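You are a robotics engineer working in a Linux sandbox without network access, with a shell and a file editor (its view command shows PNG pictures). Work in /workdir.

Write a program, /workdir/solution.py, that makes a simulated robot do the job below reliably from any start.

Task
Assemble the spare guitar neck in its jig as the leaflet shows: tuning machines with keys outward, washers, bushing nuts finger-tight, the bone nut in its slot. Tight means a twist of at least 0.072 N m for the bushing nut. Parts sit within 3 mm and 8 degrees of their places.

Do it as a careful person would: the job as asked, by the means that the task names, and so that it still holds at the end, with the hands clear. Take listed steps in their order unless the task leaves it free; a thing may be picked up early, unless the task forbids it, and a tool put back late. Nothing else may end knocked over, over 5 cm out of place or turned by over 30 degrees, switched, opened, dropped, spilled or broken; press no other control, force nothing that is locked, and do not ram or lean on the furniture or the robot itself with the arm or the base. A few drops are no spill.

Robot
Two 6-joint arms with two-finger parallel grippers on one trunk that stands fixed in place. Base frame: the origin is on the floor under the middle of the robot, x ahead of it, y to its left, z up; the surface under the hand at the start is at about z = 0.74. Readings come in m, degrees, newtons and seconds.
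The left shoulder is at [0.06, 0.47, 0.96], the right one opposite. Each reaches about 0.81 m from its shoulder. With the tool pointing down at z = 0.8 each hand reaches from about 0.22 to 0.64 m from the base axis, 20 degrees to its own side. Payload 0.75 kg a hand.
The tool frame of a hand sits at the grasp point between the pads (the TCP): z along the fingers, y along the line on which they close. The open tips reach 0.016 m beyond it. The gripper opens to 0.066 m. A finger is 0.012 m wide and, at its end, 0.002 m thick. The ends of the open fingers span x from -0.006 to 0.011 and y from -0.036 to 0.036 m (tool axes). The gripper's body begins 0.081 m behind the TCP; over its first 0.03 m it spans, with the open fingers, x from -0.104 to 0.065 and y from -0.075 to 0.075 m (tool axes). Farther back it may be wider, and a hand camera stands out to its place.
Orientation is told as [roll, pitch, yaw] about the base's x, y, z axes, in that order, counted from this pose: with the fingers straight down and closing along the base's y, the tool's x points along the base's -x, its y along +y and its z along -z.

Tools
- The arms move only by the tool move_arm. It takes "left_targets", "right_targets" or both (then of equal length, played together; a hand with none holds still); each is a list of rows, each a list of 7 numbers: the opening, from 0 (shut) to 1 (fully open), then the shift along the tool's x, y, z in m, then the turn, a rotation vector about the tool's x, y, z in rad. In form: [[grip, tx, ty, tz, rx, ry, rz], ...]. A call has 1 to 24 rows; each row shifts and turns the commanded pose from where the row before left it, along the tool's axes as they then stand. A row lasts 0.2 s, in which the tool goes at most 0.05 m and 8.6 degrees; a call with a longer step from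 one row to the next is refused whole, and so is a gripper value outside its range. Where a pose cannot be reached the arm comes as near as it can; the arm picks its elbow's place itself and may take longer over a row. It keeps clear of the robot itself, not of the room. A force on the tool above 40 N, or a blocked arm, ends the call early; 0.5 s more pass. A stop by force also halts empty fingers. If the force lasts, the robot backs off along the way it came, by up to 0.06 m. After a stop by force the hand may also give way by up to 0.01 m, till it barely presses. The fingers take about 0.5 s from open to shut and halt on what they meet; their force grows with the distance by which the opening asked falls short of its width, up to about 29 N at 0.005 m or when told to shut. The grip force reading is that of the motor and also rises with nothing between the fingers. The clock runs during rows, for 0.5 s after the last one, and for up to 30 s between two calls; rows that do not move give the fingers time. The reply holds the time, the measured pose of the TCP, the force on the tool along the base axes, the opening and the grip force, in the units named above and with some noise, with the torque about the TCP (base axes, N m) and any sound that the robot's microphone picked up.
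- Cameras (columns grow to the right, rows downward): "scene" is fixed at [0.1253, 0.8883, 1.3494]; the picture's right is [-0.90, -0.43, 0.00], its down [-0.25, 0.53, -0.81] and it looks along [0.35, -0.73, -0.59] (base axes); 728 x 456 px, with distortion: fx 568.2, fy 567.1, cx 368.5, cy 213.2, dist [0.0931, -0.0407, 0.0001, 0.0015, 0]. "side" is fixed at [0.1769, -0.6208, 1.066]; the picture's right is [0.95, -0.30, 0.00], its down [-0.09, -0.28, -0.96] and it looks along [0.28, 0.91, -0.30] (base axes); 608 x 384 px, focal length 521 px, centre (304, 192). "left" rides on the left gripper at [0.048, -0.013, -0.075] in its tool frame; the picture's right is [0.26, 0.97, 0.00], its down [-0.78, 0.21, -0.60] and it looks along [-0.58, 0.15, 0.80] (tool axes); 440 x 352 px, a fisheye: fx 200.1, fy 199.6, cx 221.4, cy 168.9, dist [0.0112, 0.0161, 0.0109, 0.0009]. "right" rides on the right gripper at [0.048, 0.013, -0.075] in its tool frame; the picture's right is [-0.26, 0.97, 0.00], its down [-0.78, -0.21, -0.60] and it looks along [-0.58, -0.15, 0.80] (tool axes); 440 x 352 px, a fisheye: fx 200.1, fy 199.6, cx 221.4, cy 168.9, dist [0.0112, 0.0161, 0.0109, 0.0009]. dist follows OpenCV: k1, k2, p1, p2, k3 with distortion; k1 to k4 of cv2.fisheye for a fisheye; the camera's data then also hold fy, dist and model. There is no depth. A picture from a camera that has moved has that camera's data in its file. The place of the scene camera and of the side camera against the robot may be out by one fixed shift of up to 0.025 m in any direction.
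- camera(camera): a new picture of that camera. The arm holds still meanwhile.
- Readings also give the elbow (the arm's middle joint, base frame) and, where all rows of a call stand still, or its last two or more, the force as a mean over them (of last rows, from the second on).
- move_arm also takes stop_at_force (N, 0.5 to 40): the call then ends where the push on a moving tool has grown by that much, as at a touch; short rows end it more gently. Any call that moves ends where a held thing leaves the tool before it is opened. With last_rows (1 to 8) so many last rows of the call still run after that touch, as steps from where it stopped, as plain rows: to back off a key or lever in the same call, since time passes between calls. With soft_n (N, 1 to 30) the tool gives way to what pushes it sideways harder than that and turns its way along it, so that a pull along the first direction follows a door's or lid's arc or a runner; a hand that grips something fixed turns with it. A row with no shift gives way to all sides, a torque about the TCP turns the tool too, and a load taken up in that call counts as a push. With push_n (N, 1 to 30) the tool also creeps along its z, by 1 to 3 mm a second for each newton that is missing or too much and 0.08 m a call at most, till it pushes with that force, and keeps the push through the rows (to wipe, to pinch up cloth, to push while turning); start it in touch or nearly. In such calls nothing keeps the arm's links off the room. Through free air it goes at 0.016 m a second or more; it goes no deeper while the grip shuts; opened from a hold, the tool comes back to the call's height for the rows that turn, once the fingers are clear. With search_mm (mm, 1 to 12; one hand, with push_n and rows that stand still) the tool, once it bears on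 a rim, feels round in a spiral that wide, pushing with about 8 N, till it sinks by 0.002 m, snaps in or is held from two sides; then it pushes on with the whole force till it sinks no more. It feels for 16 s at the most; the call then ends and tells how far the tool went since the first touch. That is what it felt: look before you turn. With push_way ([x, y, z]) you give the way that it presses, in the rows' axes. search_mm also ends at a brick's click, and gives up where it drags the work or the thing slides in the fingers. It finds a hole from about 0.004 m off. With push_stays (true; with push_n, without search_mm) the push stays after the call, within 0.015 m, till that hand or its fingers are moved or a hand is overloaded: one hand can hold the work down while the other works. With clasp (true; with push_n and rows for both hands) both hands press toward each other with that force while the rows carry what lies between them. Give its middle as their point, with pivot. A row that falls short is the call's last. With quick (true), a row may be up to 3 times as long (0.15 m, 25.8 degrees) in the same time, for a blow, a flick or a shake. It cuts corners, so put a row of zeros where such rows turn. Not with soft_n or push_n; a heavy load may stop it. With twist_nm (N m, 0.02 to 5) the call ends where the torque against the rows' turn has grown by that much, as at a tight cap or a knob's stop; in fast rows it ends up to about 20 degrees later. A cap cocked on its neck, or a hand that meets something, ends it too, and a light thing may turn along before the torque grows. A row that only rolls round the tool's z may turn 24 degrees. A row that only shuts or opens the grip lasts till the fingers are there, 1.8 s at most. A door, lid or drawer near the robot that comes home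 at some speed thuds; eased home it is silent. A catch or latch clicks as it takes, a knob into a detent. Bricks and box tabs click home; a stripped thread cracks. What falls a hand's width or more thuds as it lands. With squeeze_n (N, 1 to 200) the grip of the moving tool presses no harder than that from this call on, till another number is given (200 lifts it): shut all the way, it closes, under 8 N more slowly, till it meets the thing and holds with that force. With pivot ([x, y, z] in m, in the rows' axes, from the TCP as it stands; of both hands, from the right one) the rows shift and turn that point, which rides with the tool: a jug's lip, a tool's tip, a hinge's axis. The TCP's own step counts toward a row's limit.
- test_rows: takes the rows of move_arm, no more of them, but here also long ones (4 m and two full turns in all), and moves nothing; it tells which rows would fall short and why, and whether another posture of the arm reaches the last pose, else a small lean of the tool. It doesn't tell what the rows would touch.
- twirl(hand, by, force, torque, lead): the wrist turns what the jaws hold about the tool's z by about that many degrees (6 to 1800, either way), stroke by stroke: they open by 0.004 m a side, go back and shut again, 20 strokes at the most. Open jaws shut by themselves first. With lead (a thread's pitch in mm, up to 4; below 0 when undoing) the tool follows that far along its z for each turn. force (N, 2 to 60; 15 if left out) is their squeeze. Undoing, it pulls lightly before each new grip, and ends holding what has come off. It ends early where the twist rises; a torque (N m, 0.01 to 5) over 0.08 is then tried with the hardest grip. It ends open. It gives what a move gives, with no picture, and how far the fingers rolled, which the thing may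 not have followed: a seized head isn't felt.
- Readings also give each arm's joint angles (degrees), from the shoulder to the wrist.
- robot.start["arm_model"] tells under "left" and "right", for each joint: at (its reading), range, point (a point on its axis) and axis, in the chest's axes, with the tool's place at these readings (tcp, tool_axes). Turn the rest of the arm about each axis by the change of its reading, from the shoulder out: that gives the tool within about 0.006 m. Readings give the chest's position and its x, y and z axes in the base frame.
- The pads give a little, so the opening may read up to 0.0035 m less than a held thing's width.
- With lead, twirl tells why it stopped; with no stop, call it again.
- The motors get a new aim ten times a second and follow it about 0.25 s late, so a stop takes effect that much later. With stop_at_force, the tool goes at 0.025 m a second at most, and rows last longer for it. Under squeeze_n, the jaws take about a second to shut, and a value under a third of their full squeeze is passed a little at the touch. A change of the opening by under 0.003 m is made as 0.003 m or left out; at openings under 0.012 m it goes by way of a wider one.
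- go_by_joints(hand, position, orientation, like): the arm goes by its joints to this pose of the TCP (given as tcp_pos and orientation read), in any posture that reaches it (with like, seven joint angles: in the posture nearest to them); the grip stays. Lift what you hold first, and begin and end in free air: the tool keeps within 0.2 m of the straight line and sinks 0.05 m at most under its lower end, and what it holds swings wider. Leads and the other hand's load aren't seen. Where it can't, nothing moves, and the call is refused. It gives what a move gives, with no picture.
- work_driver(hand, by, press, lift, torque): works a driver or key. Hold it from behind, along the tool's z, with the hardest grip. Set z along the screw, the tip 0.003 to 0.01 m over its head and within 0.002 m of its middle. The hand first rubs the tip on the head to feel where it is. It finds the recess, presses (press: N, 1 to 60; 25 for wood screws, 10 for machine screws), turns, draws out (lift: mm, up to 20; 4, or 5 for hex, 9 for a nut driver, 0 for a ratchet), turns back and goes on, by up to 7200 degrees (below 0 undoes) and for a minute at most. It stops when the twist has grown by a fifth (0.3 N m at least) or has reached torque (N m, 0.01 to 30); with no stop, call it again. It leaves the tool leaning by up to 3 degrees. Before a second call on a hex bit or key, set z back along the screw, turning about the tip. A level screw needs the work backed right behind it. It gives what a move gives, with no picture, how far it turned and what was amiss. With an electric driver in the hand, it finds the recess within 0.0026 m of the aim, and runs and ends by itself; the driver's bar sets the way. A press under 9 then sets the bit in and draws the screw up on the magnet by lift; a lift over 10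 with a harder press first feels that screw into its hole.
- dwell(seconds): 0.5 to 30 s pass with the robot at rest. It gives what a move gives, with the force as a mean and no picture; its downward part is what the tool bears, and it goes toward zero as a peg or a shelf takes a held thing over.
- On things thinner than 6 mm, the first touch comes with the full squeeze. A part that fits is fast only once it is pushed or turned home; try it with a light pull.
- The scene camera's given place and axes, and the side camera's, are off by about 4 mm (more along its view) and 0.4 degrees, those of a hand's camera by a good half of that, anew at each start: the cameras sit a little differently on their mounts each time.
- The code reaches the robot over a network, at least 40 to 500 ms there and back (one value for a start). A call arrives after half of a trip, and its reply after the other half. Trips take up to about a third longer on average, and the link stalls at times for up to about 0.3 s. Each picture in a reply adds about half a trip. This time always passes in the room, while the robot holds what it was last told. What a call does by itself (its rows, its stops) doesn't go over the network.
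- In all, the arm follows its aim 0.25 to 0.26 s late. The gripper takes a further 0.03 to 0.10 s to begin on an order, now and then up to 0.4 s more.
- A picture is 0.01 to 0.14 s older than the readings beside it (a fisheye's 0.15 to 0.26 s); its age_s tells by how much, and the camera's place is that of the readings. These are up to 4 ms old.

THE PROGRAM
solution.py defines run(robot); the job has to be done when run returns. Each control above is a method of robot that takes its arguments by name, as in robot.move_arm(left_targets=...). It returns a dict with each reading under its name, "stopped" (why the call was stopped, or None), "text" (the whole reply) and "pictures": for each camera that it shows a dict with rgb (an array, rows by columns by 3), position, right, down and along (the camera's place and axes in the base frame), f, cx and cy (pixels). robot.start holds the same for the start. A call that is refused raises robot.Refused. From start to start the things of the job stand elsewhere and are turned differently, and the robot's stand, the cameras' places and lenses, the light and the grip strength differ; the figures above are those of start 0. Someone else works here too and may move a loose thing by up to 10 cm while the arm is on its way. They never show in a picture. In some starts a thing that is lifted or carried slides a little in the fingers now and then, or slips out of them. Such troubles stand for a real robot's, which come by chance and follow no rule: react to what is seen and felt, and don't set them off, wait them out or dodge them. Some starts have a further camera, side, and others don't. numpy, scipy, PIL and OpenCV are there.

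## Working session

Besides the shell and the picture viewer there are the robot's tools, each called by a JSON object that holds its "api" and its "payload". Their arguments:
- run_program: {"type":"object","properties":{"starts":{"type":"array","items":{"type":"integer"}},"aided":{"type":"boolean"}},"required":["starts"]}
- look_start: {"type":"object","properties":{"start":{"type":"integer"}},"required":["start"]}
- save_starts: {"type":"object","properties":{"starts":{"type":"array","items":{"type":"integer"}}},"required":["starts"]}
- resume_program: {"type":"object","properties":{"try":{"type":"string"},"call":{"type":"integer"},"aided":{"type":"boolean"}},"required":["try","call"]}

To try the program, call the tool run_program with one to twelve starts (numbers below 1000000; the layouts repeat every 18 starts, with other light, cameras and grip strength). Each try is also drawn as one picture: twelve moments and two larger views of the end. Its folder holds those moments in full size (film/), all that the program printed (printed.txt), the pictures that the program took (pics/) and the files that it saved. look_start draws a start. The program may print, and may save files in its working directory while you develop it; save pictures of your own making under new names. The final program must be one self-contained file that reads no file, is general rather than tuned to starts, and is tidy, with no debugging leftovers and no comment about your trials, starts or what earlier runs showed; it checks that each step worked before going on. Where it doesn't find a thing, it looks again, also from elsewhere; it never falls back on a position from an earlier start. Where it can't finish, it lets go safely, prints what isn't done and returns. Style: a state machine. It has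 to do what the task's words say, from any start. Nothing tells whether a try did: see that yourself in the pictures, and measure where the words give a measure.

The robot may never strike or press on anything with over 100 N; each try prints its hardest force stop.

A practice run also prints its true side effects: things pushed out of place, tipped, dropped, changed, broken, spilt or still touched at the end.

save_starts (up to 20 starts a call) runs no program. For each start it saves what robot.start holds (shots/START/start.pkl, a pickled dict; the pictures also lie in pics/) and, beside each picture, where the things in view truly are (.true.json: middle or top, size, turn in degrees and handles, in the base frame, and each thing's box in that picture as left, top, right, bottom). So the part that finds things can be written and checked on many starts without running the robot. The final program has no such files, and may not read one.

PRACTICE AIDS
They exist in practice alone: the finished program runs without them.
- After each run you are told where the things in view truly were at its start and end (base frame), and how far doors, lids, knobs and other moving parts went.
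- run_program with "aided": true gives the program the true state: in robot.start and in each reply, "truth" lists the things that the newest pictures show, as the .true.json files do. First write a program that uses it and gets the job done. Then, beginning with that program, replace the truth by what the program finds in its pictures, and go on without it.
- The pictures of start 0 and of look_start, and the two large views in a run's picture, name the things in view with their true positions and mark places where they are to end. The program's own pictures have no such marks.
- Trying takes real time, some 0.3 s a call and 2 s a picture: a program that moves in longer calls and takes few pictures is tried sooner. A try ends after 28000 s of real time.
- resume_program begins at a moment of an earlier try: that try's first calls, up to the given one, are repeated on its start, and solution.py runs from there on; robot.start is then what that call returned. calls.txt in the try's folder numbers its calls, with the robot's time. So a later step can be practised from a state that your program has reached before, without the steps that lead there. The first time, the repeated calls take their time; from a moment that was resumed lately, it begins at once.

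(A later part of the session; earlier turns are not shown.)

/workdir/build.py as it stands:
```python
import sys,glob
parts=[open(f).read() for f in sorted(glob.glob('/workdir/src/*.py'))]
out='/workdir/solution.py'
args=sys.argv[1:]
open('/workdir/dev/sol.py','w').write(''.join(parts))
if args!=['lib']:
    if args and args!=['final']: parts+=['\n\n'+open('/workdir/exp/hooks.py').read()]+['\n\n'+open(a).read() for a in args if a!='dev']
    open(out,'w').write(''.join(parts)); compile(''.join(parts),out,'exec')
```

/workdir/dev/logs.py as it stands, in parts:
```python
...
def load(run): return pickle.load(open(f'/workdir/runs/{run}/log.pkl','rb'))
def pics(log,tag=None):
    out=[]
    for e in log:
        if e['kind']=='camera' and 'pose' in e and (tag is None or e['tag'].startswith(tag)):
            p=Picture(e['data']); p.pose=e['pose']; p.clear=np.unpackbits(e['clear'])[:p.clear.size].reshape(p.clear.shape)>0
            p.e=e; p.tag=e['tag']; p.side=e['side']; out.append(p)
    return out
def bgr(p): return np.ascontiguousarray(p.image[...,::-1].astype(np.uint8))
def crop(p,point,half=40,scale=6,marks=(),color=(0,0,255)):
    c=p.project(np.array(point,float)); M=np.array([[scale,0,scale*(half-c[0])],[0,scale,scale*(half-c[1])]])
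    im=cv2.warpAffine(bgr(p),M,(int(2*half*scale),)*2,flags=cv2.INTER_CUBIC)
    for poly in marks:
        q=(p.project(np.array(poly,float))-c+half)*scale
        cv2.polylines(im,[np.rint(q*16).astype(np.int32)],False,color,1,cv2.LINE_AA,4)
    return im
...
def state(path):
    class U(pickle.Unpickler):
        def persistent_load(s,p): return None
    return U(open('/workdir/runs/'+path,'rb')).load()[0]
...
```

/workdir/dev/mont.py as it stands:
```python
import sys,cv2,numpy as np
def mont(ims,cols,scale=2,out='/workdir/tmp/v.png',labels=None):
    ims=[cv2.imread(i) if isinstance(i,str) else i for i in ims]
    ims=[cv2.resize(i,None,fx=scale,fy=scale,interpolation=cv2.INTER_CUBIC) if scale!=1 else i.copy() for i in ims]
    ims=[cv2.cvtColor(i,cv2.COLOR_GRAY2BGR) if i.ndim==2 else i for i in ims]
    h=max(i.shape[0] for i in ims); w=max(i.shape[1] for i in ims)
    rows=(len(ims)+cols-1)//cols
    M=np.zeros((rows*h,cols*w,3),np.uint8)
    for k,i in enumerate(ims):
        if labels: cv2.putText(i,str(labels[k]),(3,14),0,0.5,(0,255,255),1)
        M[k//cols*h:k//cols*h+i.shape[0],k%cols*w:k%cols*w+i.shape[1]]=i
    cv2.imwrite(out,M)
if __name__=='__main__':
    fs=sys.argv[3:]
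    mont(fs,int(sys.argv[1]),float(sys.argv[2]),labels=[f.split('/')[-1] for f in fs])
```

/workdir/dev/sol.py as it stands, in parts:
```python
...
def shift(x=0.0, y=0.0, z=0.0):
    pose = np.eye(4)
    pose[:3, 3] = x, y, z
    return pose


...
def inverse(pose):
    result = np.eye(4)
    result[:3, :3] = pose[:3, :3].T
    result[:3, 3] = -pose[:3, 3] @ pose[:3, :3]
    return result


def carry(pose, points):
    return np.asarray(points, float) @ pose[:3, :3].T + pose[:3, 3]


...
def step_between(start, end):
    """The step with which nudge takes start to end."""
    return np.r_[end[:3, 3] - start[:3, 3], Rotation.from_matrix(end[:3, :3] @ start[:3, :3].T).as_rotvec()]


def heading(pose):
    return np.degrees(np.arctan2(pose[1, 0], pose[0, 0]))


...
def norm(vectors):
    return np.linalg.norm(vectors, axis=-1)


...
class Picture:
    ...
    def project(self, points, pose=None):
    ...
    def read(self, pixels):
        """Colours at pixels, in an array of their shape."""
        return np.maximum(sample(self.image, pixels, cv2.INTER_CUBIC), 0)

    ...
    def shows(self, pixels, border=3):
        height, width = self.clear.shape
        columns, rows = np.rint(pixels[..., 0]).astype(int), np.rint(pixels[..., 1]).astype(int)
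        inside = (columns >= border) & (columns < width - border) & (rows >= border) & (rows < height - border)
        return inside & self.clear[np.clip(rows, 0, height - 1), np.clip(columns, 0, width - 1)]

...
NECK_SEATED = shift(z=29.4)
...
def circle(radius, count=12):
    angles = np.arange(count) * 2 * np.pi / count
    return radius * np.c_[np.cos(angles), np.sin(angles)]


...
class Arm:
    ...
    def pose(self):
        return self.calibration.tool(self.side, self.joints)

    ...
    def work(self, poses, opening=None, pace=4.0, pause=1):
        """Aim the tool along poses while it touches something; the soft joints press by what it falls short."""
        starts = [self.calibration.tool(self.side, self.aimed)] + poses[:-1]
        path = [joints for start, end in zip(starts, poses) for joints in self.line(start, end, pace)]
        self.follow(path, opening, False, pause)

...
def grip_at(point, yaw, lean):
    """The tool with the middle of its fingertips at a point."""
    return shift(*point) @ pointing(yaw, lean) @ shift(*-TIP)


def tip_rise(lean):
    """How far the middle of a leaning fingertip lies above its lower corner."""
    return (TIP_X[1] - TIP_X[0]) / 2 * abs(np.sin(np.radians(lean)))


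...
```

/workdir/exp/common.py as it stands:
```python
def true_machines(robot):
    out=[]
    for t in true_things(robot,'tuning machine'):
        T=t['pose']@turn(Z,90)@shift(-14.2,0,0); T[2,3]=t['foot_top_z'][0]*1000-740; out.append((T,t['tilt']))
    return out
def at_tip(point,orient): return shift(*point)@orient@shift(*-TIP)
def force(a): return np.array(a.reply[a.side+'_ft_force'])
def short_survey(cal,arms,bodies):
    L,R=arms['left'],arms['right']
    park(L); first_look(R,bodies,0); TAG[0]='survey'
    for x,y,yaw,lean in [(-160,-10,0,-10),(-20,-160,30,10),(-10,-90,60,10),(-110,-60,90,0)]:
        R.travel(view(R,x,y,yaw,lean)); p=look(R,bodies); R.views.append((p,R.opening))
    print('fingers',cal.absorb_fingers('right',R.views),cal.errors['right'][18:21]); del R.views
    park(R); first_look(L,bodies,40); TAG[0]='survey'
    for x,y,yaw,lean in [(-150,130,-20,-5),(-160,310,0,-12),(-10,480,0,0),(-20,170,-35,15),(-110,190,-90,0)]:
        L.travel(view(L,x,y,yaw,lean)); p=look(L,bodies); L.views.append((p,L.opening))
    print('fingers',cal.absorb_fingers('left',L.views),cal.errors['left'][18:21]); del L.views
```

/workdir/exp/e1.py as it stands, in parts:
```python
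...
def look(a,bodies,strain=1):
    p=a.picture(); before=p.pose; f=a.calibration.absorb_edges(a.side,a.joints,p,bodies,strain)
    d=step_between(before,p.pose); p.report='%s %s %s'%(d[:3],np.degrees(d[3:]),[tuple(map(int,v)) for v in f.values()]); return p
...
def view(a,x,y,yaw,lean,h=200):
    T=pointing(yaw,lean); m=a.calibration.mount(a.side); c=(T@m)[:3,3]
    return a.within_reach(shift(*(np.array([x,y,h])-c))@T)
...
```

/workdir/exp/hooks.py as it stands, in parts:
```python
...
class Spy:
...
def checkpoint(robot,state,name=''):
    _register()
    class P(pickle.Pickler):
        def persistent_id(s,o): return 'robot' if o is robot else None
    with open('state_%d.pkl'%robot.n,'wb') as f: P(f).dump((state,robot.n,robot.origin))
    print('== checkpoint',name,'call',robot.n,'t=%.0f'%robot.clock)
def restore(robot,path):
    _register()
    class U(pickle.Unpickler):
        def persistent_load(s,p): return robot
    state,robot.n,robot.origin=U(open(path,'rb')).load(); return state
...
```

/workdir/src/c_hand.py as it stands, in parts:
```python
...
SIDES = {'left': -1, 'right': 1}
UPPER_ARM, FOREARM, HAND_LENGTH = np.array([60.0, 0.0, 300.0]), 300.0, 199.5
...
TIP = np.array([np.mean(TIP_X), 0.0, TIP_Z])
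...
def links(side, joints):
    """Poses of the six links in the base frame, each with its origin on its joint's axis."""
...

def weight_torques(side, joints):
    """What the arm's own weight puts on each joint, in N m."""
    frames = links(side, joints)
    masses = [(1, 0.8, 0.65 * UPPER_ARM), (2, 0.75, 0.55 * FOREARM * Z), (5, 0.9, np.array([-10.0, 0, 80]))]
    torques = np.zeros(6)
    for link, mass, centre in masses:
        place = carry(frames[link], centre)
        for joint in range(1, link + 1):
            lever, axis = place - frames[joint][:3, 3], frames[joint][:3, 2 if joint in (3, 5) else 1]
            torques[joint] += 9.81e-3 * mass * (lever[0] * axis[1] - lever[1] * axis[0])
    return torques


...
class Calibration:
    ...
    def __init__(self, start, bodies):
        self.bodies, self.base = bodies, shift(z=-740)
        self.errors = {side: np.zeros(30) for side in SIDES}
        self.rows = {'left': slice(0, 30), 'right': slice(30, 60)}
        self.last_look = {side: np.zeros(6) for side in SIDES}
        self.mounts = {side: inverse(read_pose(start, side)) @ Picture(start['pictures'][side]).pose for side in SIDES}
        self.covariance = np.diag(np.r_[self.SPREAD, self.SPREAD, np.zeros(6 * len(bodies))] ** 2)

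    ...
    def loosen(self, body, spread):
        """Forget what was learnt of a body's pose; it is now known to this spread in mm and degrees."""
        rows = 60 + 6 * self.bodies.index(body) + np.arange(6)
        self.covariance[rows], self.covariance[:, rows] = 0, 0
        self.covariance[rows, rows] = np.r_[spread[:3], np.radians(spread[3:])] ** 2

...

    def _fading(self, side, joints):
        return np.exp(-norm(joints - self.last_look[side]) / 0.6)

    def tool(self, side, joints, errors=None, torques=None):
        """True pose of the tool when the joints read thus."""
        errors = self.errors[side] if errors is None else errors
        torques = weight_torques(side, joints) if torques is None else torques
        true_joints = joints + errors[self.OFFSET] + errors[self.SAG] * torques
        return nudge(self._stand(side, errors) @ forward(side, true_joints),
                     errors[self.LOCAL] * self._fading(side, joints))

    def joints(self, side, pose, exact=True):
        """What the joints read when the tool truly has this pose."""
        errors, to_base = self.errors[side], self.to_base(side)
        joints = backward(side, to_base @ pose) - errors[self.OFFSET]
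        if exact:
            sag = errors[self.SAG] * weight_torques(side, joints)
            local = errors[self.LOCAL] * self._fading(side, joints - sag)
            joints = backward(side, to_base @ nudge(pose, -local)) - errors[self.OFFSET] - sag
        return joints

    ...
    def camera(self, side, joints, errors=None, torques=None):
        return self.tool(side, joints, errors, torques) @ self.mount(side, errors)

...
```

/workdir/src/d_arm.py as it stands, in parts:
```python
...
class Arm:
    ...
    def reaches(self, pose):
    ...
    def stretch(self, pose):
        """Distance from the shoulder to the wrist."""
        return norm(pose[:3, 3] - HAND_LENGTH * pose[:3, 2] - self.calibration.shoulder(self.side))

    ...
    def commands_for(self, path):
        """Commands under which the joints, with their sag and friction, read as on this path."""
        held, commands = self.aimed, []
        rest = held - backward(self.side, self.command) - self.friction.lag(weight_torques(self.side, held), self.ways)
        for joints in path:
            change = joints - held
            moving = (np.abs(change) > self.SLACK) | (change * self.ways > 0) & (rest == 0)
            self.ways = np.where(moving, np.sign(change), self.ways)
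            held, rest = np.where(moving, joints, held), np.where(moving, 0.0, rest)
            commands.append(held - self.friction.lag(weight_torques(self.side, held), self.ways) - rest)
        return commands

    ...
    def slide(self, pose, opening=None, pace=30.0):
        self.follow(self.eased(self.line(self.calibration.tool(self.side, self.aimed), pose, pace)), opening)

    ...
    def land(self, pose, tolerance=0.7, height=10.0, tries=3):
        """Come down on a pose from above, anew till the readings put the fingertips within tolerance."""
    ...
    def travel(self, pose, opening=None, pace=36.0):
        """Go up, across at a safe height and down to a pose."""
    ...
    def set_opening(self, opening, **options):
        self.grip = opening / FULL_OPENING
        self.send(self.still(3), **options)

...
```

```bash
cd /workdir; cat > tmp/a.py <<'E'
import sys; sys.path.insert(0,'dev')
from logs import *
log=load('018_start0'); P=pics(log)
for i,p in enumerate(P[:16]): print(i,p.e['n'],p.tag,p.side,p.eye)
b=state('018_start0/state_211.pkl'); print(b.neck.pose[:3,3],heading(b.neck.pose),b.board.pose[:3,3])
for t in log[0]['reply']['truth']:
    if t['name'] in('guitar neck','bone nut'): print(t)
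mont([bgr(P[i]) for i in (10,11)],2,2)
E
python3 tmp/a.py
```

```text
0 5 first right [-99.65 -29.98 273.65]
1 7 first right [-90.07 -45.83 270.41]
2 9 survey right [-161.06   -6.75  200.85]
3 11 survey right [ -17.39 -159.36  197.38]
4 13 survey right [-18.36 -96.65 198.54]
5 15 survey right [-111.33  -61.78  200.43]
6 18 first left [-105.2    74.36  273.67]
7 20 first left [-106.36   79.94  269.65]
8 22 survey left [-149.25  130.09  198.76]
9 24 survey left [-161.43  309.82  199.75]
10 26 survey left [ -9.16 480.56 197.83]
11 28 survey left [-20.46 168.03 200.27]
12 30 survey left [-109.21  191.43  200.55]
13 32 machine23_40 left [-80.83 218.14 152.57]
14 34 machine23_40 left [-81.98 217.86 120.55]
15 39 machine23_40 left [-82.2  217.11 119.87]
[115.76   0.13  22.  ] -0.03140419663739066 [-134.3    35.08   -0.01]
{'name': 'guitar neck', 'centre': [0.633, 0.215, 0.775], 'size': [0.661, 0.078, 0.025], 'yaw': -90.0, 'tilt': 0, 'foot_top_z': [0.762, 0.787]}
{'name': 'bone nut', 'centre': [0.383, -0.103, 0.76], 'size': [0.005, 0.042, 0.01], 'yaw': -90.0, 'tilt': 0, 'foot_top_z': [0.755, 0.764]}
```

View /workdir/tmp/v.png

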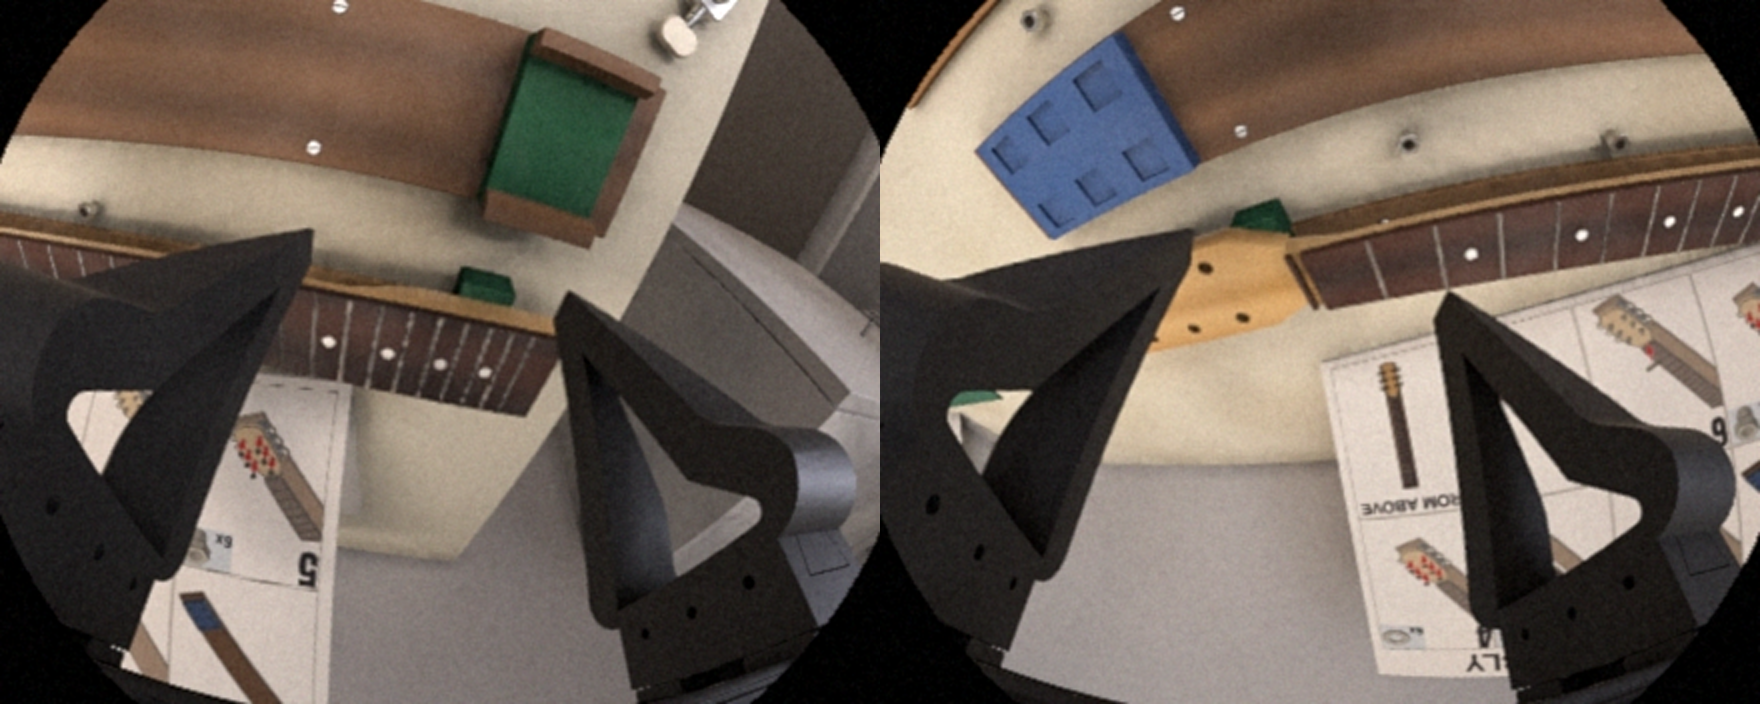

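```bash
cd /workdir; python3 - <<'E'
import re
s=open('src/c_hand.py').read()
s=s.replace('''def weight_torques(side, joints):
    """What the arm's own weight puts on each joint, in N m."""
    frames = links(side, joints)
    masses = [(1, 0.8, 0.65 * UPPER_ARM), (2, 0.75, 0.55 * FOREARM * Z), (5, 0.9, np.array([-10.0, 0, 80]))]
''','''def weight_torques(side, joints, load):
    """What the arm's own weight and a load in kg put on each joint, in N m."""
    frames = links(side, joints)
    masses = [(1, 0.8, 0.65 * UPPER_ARM), (2, 0.75, 0.55 * FOREARM * Z), (5, 0.9, np.array([-10.0, 0, 80])),
              (5, load, HAND_LENGTH * Z)]
''')
s=s.replace("""        self.last_look = {side: np.zeros(6) for side in SIDES}
""","""        self.last_look = {side: np.zeros(6) for side in SIDES}
        self.loads = {side: 0.0 for side in SIDES}
""")
s=s.replace("""    def _fading(self""","""    def torques(self, side, joints):
        return weight_torques(side, joints, self.loads[side])

    def _fading(self""")
s=s.replace("torques = weight_torques(side, joints) if","torques = self.torques(side, joints) if")
s=s.replace("errors[self.SAG] * weight_torques(side, joints)","errors[self.SAG] * self.torques(side, joints)")
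s=s.replace("        torques = weight_torques(side, joints)\n        now","        torques = self.torques(side, joints)\n        now")
open('src/c_hand.py','w').write(s)
s=open('src/d_arm.py').read()
s=s.replace("weight_torques(self.side, ","self.calibration.torques(self.side, ")
open('src/d_arm.py','w').write(s)
E
grep -n "weight_torques\|calibration.torques" src/*.py
cat > exp/n1.py <<'E'
def rep(T,ref): 
    d=step_between(ref,T); return '%s %s'%(d[:3],np.degrees(d[3:]))
def bear(arm,mass):
    arm.calibration.loads[arm.side]=mass
    arm.ways[:]=0
def track(b,arm,held,eyes,spread):
    b.neck.pose=arm.pose@held; b.calibration.loosen(b.neck,spread); before=b.neck.pose
    for e in eyes:
        p=b.look(e,3 if e is arm else 1); print('   track',e.side,rep(b.neck.pose,before),[tuple(map(int,v)) for v in p.fits.values()])
    print('   neck',rep(b.neck.pose,NECK_SEATED),'F',force(arm),arm.opening)
    return inverse(arm.pose)@b.neck.pose
def experiment(robot):
    b=restore(robot,'/workdir/runs/018_start0/state_211.pkl'); cal=b.calibration; cal.loads={s:0. for s in SIDES}
    L,R,neck=b.left,b.right,b.neck
    for lean in range(12,44,2):
        grasp=grip_at((0,250,1+tip_rise(lean)),-90,lean)
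        if all(L.reaches(T@grasp) for T in(neck.pose,NECK_SEATED)) and L.stretch(neck.pose@grasp)<592: break
    print('lean',lean,np.degrees(cal.joints('left',neck.pose@grasp)))
    TAG[0]='neck'
    L.travel(shift(z=45)@neck.pose@grasp,66)
    R.travel(view(R,0,-10,45,5,225),66); print('tips',carry(R.pose,TIP))
    p=b.look(R); print([tuple(map(int,v)) for v in p.fits.values()])
    p=b.look(L); print([tuple(map(int,v)) for v in p.fits.values()])
    L.slide(shift(z=12)@neck.pose@grasp); p=b.look(L)
    print('miss',L.land(neck.pose@grasp,1.2))
    L.set_opening(0); held=inverse(L.pose)@neck.pose; print(L.opening,L.grip_force,force(L))
    checkpoint(robot,(b,held),'gripped')
    start=neck.pose
    bear(L,.45); L.slide(shift(z=12)@start@inverse(held),pace=6)
    held=track(b,L,held,[L,R],(2,2,2,1.5,1.5,.5))
    L.slide(shift(z=48)@start@inverse(held),pace=15)
    held=track(b,L,held,[L,R],(2,2,2,1,1,.5))
    L.slide(shift(z=44)@NECK_SEATED@inverse(held),pace=15)
    held=track(b,L,held,[L,R],(2,2,2,1,1,.5))
    robot.camera(camera='scene'); robot.camera(camera='side')
    checkpoint(robot,(b,held),'above')
    for z in(36,34):
        L.slide(shift(z=z)@NECK_SEATED@inverse(held),pace=5)
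        held=track(b,L,held,[R],(1,1,1,.3,.3,.3))
E
python3 build.py exp/e1.py exp/common.py exp/n1.py
```

```text
src/c_hand.py:44:def weight_torques(side, joints, load):
src/c_hand.py:160:        return weight_torques(side, joints, self.loads[side])
src/d_arm.py:121:        rest = held - backward(self.side, self.command) - self.friction.lag(self.calibration.torques(self.side, held), self.ways)
src/d_arm.py:127:            commands.append(held - self.friction.lag(self.calibration.torques(self.side, held), self.ways) - rest)
src/d_arm.py:140:        self.friction.learn(self.calibration.torques(self.side, self.joints), self.ways,
```

{"api": "resume_program", "payload": {"try": "018_start0", "call": 211, "aided": true}}

```text
start 0: the program ran to its end; ended at 484 s after 25 calls; force stops 0; side effects: nk neck is still touched; picture: runs/019_start0/film.png
truly, at the start (base frame, m): guitar neck middle [0.633, 0.215, 0.775], turned -90.0 degrees; tuning machine middle [0.39, 0.483, 0.76], turned 97.0 degrees; washer middle [0.383, 0.117, 0.749], turned -96.0 degrees; tuning machine middle [0.358, 0.346, 0.76], turned -98.0 degrees; washer middle [0.375, 0.076, 0.749], turned -71.0 degrees; tuning machine middle [0.436, 0.217, 0.76], turned 27.0 degrees; washer middle [0.403, 0.043, 0.757], turned -90.0 degrees; tuning machine middle [0.403, 0.398, 0.76], turned -80.0 degrees; washer middle [0.403, 0.007, 0.757], turned -90.0 degrees; tuning machine middle [0.433, 0.559, 0.76], turned -110.0 degrees; washer middle [0.363, -0.029, 0.749], turned -91.0 degrees; tuning machine middle [0.347, 0.27, 0.76], turned -62.0 degrees; washer middle [0.403, -0.065, 0.757], turned -90.0 degrees; bone nut middle [0.383, -0.103, 0.76], turned -90.0 degrees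; bushing nut middle [0.364, 0.44, 0.746], turned 124.0 degrees; bushing nut middle [0.604, 0.255, 0.746], turned -33.0 degrees
truly, at the end (base frame, m): guitar neck middle [0.518, 0.215, 0.816], turned -90.0 degrees; tuning machine middle [0.48, -0.065, 0.78], turned 90.0 degrees; washer middle [0.383, 0.117, 0.749], turned -96.0 degrees; tuning machine middle [0.554, -0.065, 0.78], turned -90.0 degrees; washer middle [0.375, 0.076, 0.749], turned -71.0 degrees; tuning machine middle [0.554, 0.015, 0.78], turned -90.0 degrees; washer middle [0.403, 0.043, 0.757], turned -90.0 degrees; tuning machine middle [0.48, 0.015, 0.78], turned 90.0 degrees; washer middle [0.403, 0.007, 0.757], turned -90.0 degrees; tuning machine middle [0.48, -0.025, 0.78], turned 89.0 degrees; washer middle [0.363, -0.029, 0.749], turned -91.0 degrees; tuning machine middle [0.554, -0.025, 0.781], turned -90.0 degrees; washer middle [0.403, -0.065, 0.757], turned -90.0 degrees; bone nut middle [0.383, -0.103, 0.76], turned -90.0 degrees; bushing nut middle [0.364, 0.44, 0.746], turned 124.0 degrees; bushing nut middle [0.445, -0.005, 0.746], turned -177.0 degrees
lean 26 [-14.98  66.08  36.44 -26.51  71.71  80.18]
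tips [-22.1  -40.37 141.89]
[(62, 98), (23, 29), (55, 97), (0, 0)]
[(67, 73), (26, 28), (102, 111), (0, 0)]
miss [ 0.18 -0.66  0.56]
42.9 29.0 [-10.2   1.8   1.3]
== checkpoint gripped call 221 t=467
   track left [-1.13 -0.94  0.44] [-0.44  0.4   0.05] [(58, 61), (12, 14), (87, 101), (0, 0)]
   track right [-1.48  0.16  0.82] [-0.51 -0.29 -0.05] [(37, 99), (23, 29), (55, 101), (0, 0)]
   neck [114.81   0.71   2.43] [-0.43 -0.18  0.03] F [ 23.3  -7.6 -11. ] 42.9
   track left [ 0.77 -1.15  0.74] [-0.06  0.59  0.03] [(69, 69), (36, 36), (85, 98), (0, 0)]
   track right [0.4  0.59 0.85] [-0.15  0.14 -0.03] [(47, 96), (24, 28), (53, 98), (0, 0)]
   neck [116.59   1.65  47.26] [-0.16 -0.16 -0.36] F [-8.8  3.  -7.7] 42.9
   track left [ 0.06 -1.4   2.58] [-0.58  0.25  0.03] [(0, 0), (38, 38), (81, 97), (0, 0)]
   track right [-0.75 -0.79  3.97] [-0.88  0.25 -0.13] [(4, 5), (23, 28), (68, 95), (0, 0)]
   neck [-2.37  0.01 42.31] [-0.69  0.73 -0.03] F [12.9 -3.6 -8.5] 42.9
== checkpoint above call 232 t=477
   track right [0.13 0.06 0.31] [-0.23 -0.01  0.2 ] [(5, 5), (23, 29), (56, 86), (0, 0)]
   neck [-0.72  1.07 32.78] [-0.11  0.57  0.26] F [-10.    4.4  -2.1] 42.9
   track right [ 0.1  -0.18  0.34] [-0.19  0.03  0.11] [(6, 17), (23, 28), (56, 91), (0, 0)]
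   neck [ 1.12  0.72 33.48] [-0.18  0.14  0.28] F [-1.2  0.7 -9.9] 42.9
```

```bash
cd /workdir; cat > tmp/a.py <<'E'
import sys; sys.path.insert(0,'dev')
from logs import *
log=load('019_start0'); P=pics(log)
for e in log:
    if e['kind']=='camera' and e['args']['camera']=='side': side=e['data']['rgb'][...,::-1].copy()
mont([bgr(P[-1]),bgr(P[-4]),side[100:352,100:540].copy(),bgr(P[0])],2,1.6)
E
python3 tmp/a.py
```

```text
(no output)
```

View /workdir/tmp/v.png

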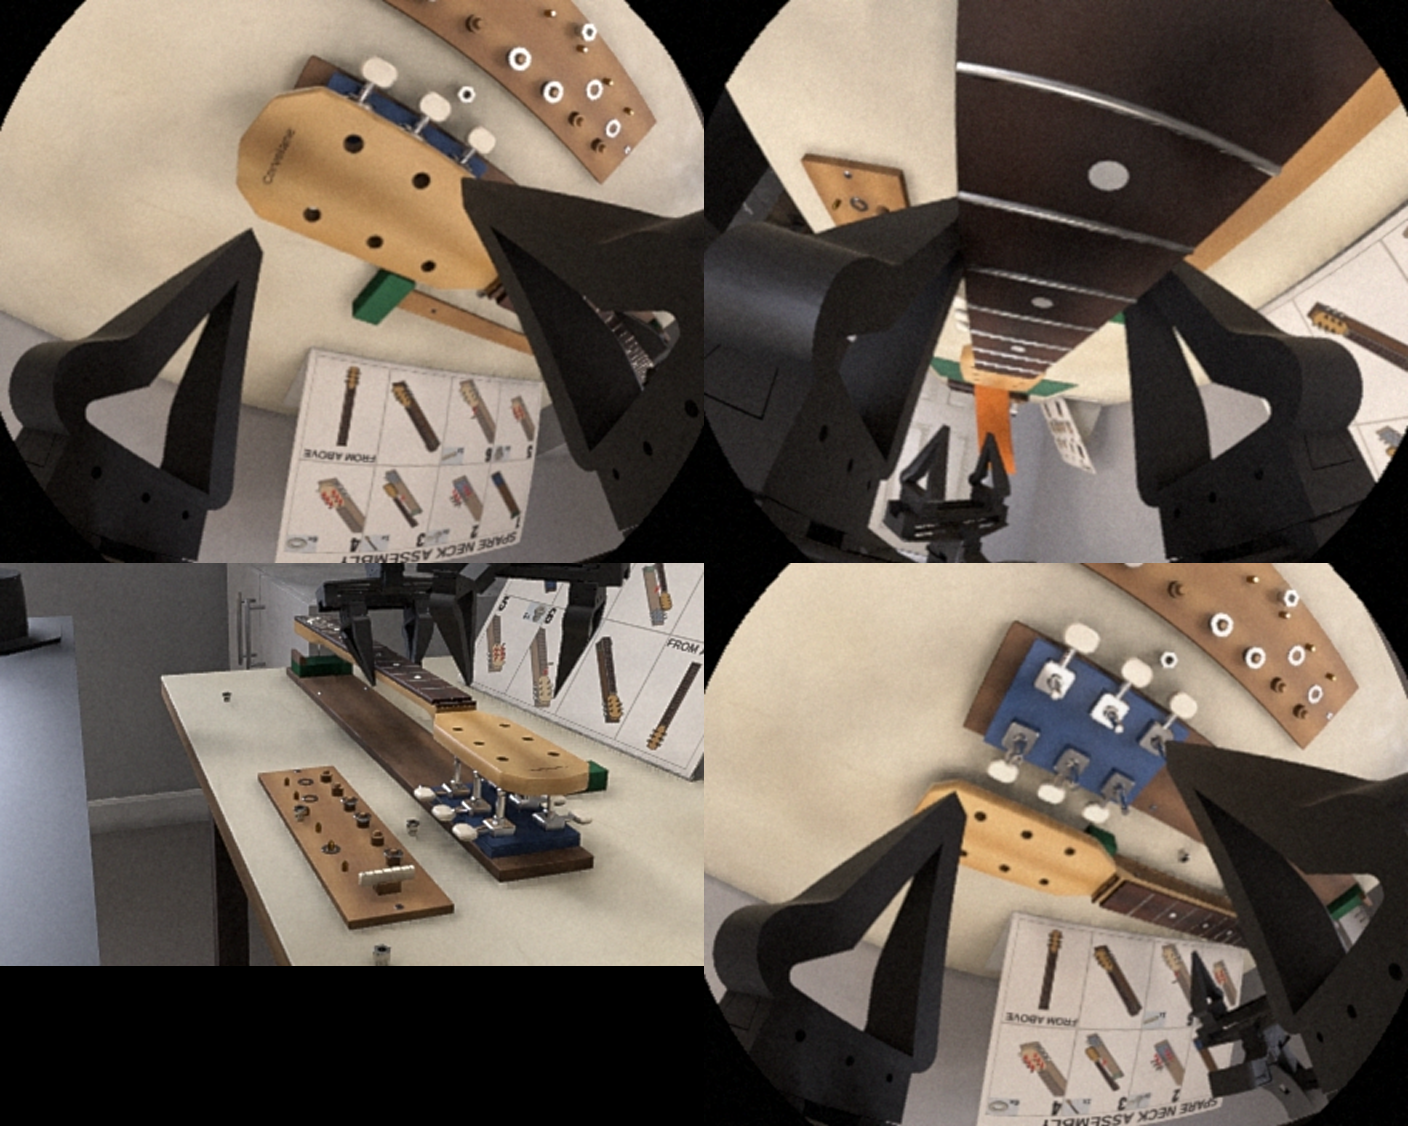

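```bash
cd /workdir; cat > exp/n2.py <<'E'
def rep(T,ref): 
    d=step_between(ref,T); return '%s %s'%(d[:3],np.degrees(d[3:]))
def bear(arm,mass):
    arm.calibration.loads[arm.side]=mass
    arm.ways[:]=0
def track(b,arm,held,eyes,spread):
    b.neck.pose=arm.pose@held; b.calibration.loosen(b.neck,spread); before=b.neck.pose
    for e in eyes:
        p=b.look(e,3 if e is arm else 1)
    print('   neck',rep(b.neck.pose,NECK_SEATED),'slip',rep(b.neck.pose,before),force(arm)[2])
    return inverse(arm.pose)@b.neck.pose
def mach(robot): print([(np.round(T[:3,3]).tolist(),t) for T,t in true_machines(robot)])
def experiment(robot):
    b,held=restore(robot,'/workdir/runs/019_start0/state_232.pkl'); cal=b.calibration
    L,R,neck=b.left,b.right,b.neck; TAG[0]='neck'
    for i in range(8):
        L.slide(shift(z=33.5)@NECK_SEATED@inverse(held),pace=5)
        held=track(b,L,held,[R],(1,1,1,.3,.3,.3))
        if norm(neck.pose[:2,3])<.6 and abs(heading(neck.pose))<.3: break
    mach(robot)
    for z in(29,24,16,8,3,-1,-4):
        L.work([shift(z=z)@NECK_SEATED@inverse(held)],pace=3,pause=2)
        track(b,L,held,[R],(1,1,3,.6,.3,.3))
    mach(robot)
    robot.camera(camera='side')
    checkpoint(robot,(b,held),'down')
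E
python3 build.py exp/e1.py exp/common.py exp/n2.py
```

```text
(no output)
```

{"api": "resume_program", "payload": {"try": "019_start0", "call": 232, "aided": true}}

```text
start 0: the program ran to its end; ended at 516 s after 31 calls; force stops 0; side effects: nk neck is still touched; picture: runs/020_start0/film.png
truly, at the start (base frame, m): guitar neck middle [0.633, 0.215, 0.775], turned -90.0 degrees; tuning machine middle [0.39, 0.483, 0.76], turned 97.0 degrees; washer middle [0.383, 0.117, 0.749], turned -96.0 degrees; tuning machine middle [0.358, 0.346, 0.76], turned -98.0 degrees; washer middle [0.375, 0.076, 0.749], turned -71.0 degrees; tuning machine middle [0.436, 0.217, 0.76], turned 27.0 degrees; washer middle [0.403, 0.043, 0.757], turned -90.0 degrees; tuning machine middle [0.403, 0.398, 0.76], turned -80.0 degrees; washer middle [0.403, 0.007, 0.757], turned -90.0 degrees; tuning machine middle [0.433, 0.559, 0.76], turned -110.0 degrees; washer middle [0.363, -0.029, 0.749], turned -91.0 degrees; tuning machine middle [0.347, 0.27, 0.76], turned -62.0 degrees; washer middle [0.403, -0.065, 0.757], turned -90.0 degrees; bone nut middle [0.383, -0.103, 0.76], turned -90.0 degrees; bushing nut middle [0.364, 0.44, 0.746], turned 124.0 degrees; bushing nut middle [0.604, 0.255, 0.746], turned -33.0 degrees
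truly, at the end (base frame, m): guitar neck middle [0.518, 0.215, 0.784], turned -90.0 degrees; tuning machine middle [0.48, -0.065, 0.78], turned 90.0 degrees; washer middle [0.383, 0.117, 0.749], turned -96.0 degrees; tuning machine middle [0.554, -0.065, 0.78], turned -90.0 degrees; washer middle [0.375, 0.076, 0.749], turned -71.0 degrees; tuning machine middle [0.554, 0.015, 0.78], turned -90.0 degrees; washer middle [0.403, 0.043, 0.757], turned -90.0 degrees; tuning machine middle [0.48, 0.015, 0.781], turned 89.0 degrees; washer middle [0.403, 0.007, 0.757], turned -90.0 degrees; tuning machine middle [0.48, -0.025, 0.78], turned 89.0 degrees; washer middle [0.363, -0.029, 0.749], turned -91.0 degrees; tuning machine middle [0.554, -0.025, 0.78], turned -90.0 degrees; washer middle [0.403, -0.065, 0.757], turned -90.0 degrees; bone nut middle [0.383, -0.103, 0.76], turned -90.0 degrees; bushing nut middle [0.364, 0.44, 0.746], turned 124.0 degrees; bushing nut middle [0.604, 0.255, 0.746], turned -33.0 degrees
   neck [-3.16  0.54 29.18] [ 0.06 -0.14 -0.25] slip [-0.13  0.2   0.18] [-0.19  0.01  0.16] -2.6
   neck [-0.91  0.   31.89] [0.05 0.15 0.14] slip [ 1.45 -0.6   1.35] [-0.19 -0.08  0.26] -10.2
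   neck [ 0.53  0.04 34.42] [-0.34  0.11  0.5 ] slip [-0.59 -0.3   0.83] [-0.19 -0.13  0.1 ] -2.9
   neck [ 0.17  0.62 32.41] [-0.03  0.22  0.23] slip [ 0.18 -0.13  0.75] [-0.09 -0.08  0.1 ] -2.6
   neck [ 1.3   0.03 36.5 ] [-0.19 -0.21  0.09] slip [-0.43  0.54  1.21] [-0.07 -0.15 -0.06] -9.7
   neck [ 1.48  0.13 32.81] [-0.02 -0.24  0.09] slip [ 0.43 -0.38  0.55] [-0.14 -0.04  0.1 ] -3.2
   neck [ 1.25  0.15 33.33] [-0.08 -0.27  0.05] slip [0.32 0.02 0.42] [-0.05 -0.03  0.06] -9.0
   neck [ 1.3   0.26 34.47] [-0.04 -0.13  0.19] slip [0.15 0.29 0.67] [-0.06 -0.05  0.02] -11.1
[([-23.0, -40.0, 20.0], 0), ([23.0, -40.0, 20.0], 0), ([23.0, 40.0, 20.0], 0), ([-23.0, 40.0, 20.0], 0), ([-23.0, 0.0, 19.0], 1), ([23.0, 0.0, 20.0], 0)]
   neck [ 0.27 -0.34 29.97] [-0.22 -0.25 -0.01] slip [-0.61  0.02  0.36] [-0.07 -0.03 -0.04] -2.9
   neck [-1.19  0.64 22.35] [-0.25  0.33  0.13] slip [-0.27 -0.05  0.43] [-0.29 -0.02  0.04] -1.7
   neck [-0.97  0.56 15.07] [-0.16  0.34  0.14] slip [-0.32  0.05  1.09] [-0.3  -0.01  0.06] -1.8
   neck [-0.55  0.32  6.07] [0.22 0.35 0.31] slip [-0.66 -0.04 -0.35] [0.18 0.   0.02] -1.5
   neck [-0.8   0.12  3.8 ] [0.09 0.38 0.29] slip [-0.7   0.06  0.17] [0.05 0.02 0.01] 2.8
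   neck [-0.36 -0.    3.72] [-0.12  0.35  0.28] slip [-0.66  0.22 -1.06] [ 0.15  0.01 -0.01] 6.1
   neck [-1.27 -0.    5.06] [-0.5   0.25  0.11] slip [-0.33  0.34  0.53] [-0.13 -0.    0.08] 10.8
[([-23.0, -40.0, 20.0], 0), ([23.0, -40.0, 20.0], 0), ([23.0, 40.0, 20.0], 0), ([-23.0, 40.0, 20.0], 0), ([-23.0, 0.0, 20.0], 0), ([23.0, 0.0, 20.0], 0)]
== checkpoint down call 263 t=515
```

```bash
cd /workdir; cat > tmp/a.py <<'E'
import sys; sys.path.insert(0,'dev')
from logs import *
log=load('020_start0'); P=pics(log)
for e in log:
    if e['kind']=='camera' and e['args']['camera']=='side': side=e['data']['rgb'][...,::-1].copy()
b=state('020_start0/state_263.pkl')[0]
p=P[-1]
marks=[carry(b.neck.pose,np.r_[pr.upper,pr.upper[:1]]) for pr in b.neck.prisms[:2]+b.neck.prisms[3:]]
mont([crop(p,(0,0,40),110,3.2,marks),cv2.resize(side[200:310,320:490],None,fx=5,fy=5,interpolation=cv2.INTER_CUBIC)],2,1)
print([t for t in log[-1]['reply']['truth'] if t['name']=='guitar neck'])
E
python3 tmp/a.py
```

```text
[{'name': 'guitar neck', 'centre': [0.518, 0.215, 0.784], 'size': [0.661, 0.078, 0.025], 'yaw': -90.0, 'tilt': 0, 'foot_top_z': [0.771, 0.796]}]
```

View /workdir/tmp/v.png

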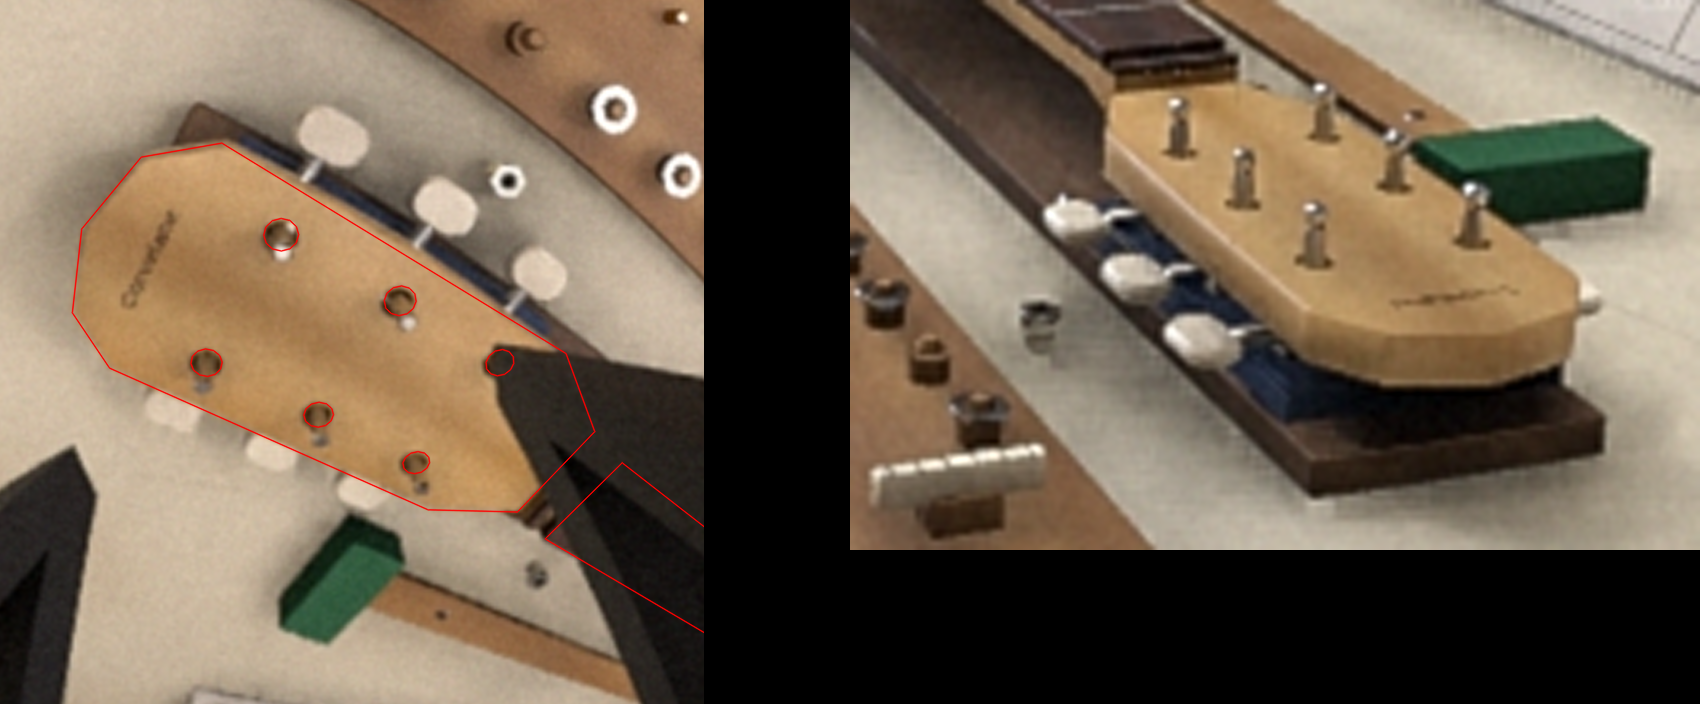

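```bash
cd /workdir; python3 - <<'E'
s=open('exp/n2.py').read()
s=s[:s.index('def experiment')]
open('exp/nk.py','w').write(s)
E
cat > exp/n3.py <<'E'
def experiment(robot):
    b,held=restore(robot,'/workdir/runs/020_start0/state_263.pkl'); cal=b.calibration
    L,R,neck=b.left,b.right,b.neck; TAG[0]='neck'
    for r in(1.5,2.5,3.5,4.5):
        print('r',r)
        for a in(0,90,180,270):
            L.work([shift(r*np.cos(np.radians(c)),r*np.sin(np.radians(c)),-1)@NECK_SEATED@inverse(held) for c in(a-45,a)],pace=2,pause=1)
            track(b,L,held,[R],(1,1,3,.6,.3,.3))
        if neck.pose[2,3]<31: break
    L.work([shift(z=-1)@NECK_SEATED@inverse(held)],pace=2,pause=1)
    track(b,L,held,[R],(1,1,3,.6,.3,.3))
    mach(robot)
    robot.camera(camera='side')
    checkpoint(robot,(b,held),'down')
E
python3 build.py exp/e1.py exp/common.py exp/nk.py exp/n3.py
```

```text
(no output)
```

{"api": "resume_program", "payload": {"try": "020_start0", "call": 263, "aided": true}}

```text
start 0: the program ran to its end; ended at 555 s after 35 calls; force stops 0; side effects: nk neck is still touched; picture: runs/021_start0/film.png
truly, at the start (base frame, m): guitar neck middle [0.633, 0.215, 0.775], turned -90.0 degrees; tuning machine middle [0.39, 0.483, 0.76], turned 97.0 degrees; washer middle [0.383, 0.117, 0.749], turned -96.0 degrees; tuning machine middle [0.358, 0.346, 0.76], turned -98.0 degrees; washer middle [0.375, 0.076, 0.749], turned -71.0 degrees; tuning machine middle [0.436, 0.217, 0.76], turned 27.0 degrees; washer middle [0.403, 0.043, 0.757], turned -90.0 degrees; tuning machine middle [0.403, 0.398, 0.76], turned -80.0 degrees; washer middle [0.403, 0.007, 0.757], turned -90.0 degrees; tuning machine middle [0.433, 0.559, 0.76], turned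 -110.0 degrees; washer middle [0.363, -0.029, 0.749], turned -91.0 degrees; tuning machine middle [0.347, 0.27, 0.76], turned -62.0 degrees; washer middle [0.403, -0.065, 0.757], turned -90.0 degrees; bone nut middle [0.383, -0.103, 0.76], turned -90.0 degrees; bushing nut middle [0.364, 0.44, 0.746], turned 124.0 degrees; bushing nut middle [0.604, 0.255, 0.746], turned -33.0 degrees
truly, at the end (base frame, m): guitar neck middle [0.518, 0.214, 0.784], turned -90.0 degrees; tuning machine middle [0.48, -0.065, 0.78], turned 90.0 degrees; washer middle [0.383, 0.117, 0.749], turned -96.0 degrees; tuning machine middle [0.554, -0.065, 0.78], turned -90.0 degrees; washer middle [0.375, 0.076, 0.749], turned -71.0 degrees; tuning machine middle [0.554, 0.015, 0.78], turned -91.0 degrees; washer middle [0.403, 0.043, 0.757], turned -90.0 degrees; tuning machine middle [0.48, 0.015, 0.78], turned 89.0 degrees; washer middle [0.403, 0.007, 0.757], turned -90.0 degrees; tuning machine middle [0.48, -0.025, 0.78], turned 89.0 degrees; washer middle [0.363, -0.029, 0.749], turned -91.0 degrees; tuning machine middle [0.554, -0.025, 0.78], turned -90.0 degrees; washer middle [0.403, -0.065, 0.757], turned -90.0 degrees; bone nut middle [0.383, -0.103, 0.76], turned -90.0 degrees; bushing nut middle [0.364, 0.44, 0.746], turned 124.0 degrees; bushing nut middle [0.604, 0.255, 0.746], turned -33.0 degrees
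r 1.5
   neck [-0.54 -0.43  5.22] [-0.26  0.46  0.22] slip [0.24 0.38 1.83] [-0.39  0.01  0.18] -5.4
   neck [-1.09 -0.4   4.84] [-0.15  0.36  0.21] slip [-0.1   0.34  1.71] [-0.19  0.    0.12] -5.0
   neck [-1.12 -0.35  4.97] [-0.35  0.01  0.08] slip [0.06 0.5  0.2 ] [0.01 0.03 0.03] -5.1
   neck [-0.69 -0.01  5.05] [-0.45 -0.11  0.13] slip [0.19 0.85 0.4 ] [-0.09  0.01  0.04] 4.3
r 2.5
   neck [-1.18 -0.16  5.64] [-0.6   0.72  0.05] slip [0.32 0.75 1.29] [-0.32 -0.    0.13] 7.1
   neck [-1.52 -0.23  5.57] [-0.74  0.07  0.13] slip [0.32 0.59 1.24] [-0.47 -0.    0.22] -6.0
   neck [-1.52 -0.3   5.75] [-0.59 -0.27 -0.  ] slip [0.51 0.53 1.37] [-0.34  0.02  0.13] -7.0
   neck [-1.58 -0.51  5.5 ] [-0.65  0.07  0.08] slip [0.16 0.52 1.27] [-0.39 -0.01  0.17] 5.5
r 3.5
   neck [-1.3  -0.48  5.11] [-0.45  0.92 -0.01] slip [1.06 0.54 2.73] [-0.57  0.01  0.26] 6.8
   neck [-2.   -0.48  5.77] [-0.8   0.06 -0.04] slip [0.84 0.52 1.98] [-0.64 -0.02  0.26] -5.5
   neck [-1.97 -0.5   6.26] [-0.78 -0.47 -0.17] slip [0.77 0.62 0.46] [-0.23  0.02  0.09] -7.4
   neck [-1.11 -0.62  4.73] [-0.29  0.65 -0.01] slip [0.77 0.55 2.06] [-0.32  0.02  0.13] 6.8
r 4.5
   neck [-1.43 -0.62  5.14] [-0.51  1.11 -0.06] slip [1.16 0.42 3.02] [-0.62  0.01  0.29] 7.1
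   neck [-2.38 -0.5   6.36] [-0.93  0.07 -0.17] slip [0.74 0.47 1.87] [-0.56 -0.01  0.23] -5.3
   neck [-2.65 -0.31  6.69] [-0.87 -0.47 -0.07] slip [1.01 0.58 1.79] [-0.52  0.    0.19] -7.0
   neck [-0.85 -0.84  3.9 ] [-0.08  0.47  0.04] slip [0.35 0.46 2.83] [-0.42  0.01  0.11] 4.8
   neck [-1.14 -0.86  4.06] [-0.11  0.46 -0.01] slip [0.17 0.41 2.09] [-0.25  0.01  0.06] -3.3
[([-23.0, -40.0, 20.0], 0), ([23.0, -40.0, 20.0], 0), ([23.0, 40.0, 20.0], 0), ([-23.0, 40.0, 20.0], 0), ([-23.0, 0.0, 20.0], 0), ([23.0, 0.0, 20.0], 0)]
== checkpoint down call 298 t=554
```

```bash
cd /workdir; cat > tmp/a.py <<'E'
import sys; sys.path.insert(0,'dev')
from logs import *
log=load('018_start0'); P=pics(log)
ims=[]
b=state('018_start0/state_30.pkl')
for p in P[13:]:
    for m in b.parts:
        d=norm(p.eye-m.pose[:3,3]); px=p.project(m.pose[:3,3]+15*Z)
        if d<135 and p.shows(px[None])[0] and len(ims)<6:
            ring=lambda r,z: carry(m.pose,np.c_[np.r_[circle(r,24),circle(r,24)[:1]],np.full(25,z)])
            if p.e['n'] in (34,50,52,94,96,131,133,151,153,172,174): ims.append(crop(p,m.pose[:3,3]+20*Z,32,7,[ring(4,15)])); print(p.e['n'],p.eye-m.pose[:3,3])
mont(ims,3,1)
E
python3 tmp/a.py
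```

```text
34 [ -7.33 -11.74 120.55]
52 [ 29.67 -50.12 105.42]
52 [ 39.15  34.52 105.42]
174 [-43.25 -16.56 108.71]
174 [-28.17  72.64 108.71]
```

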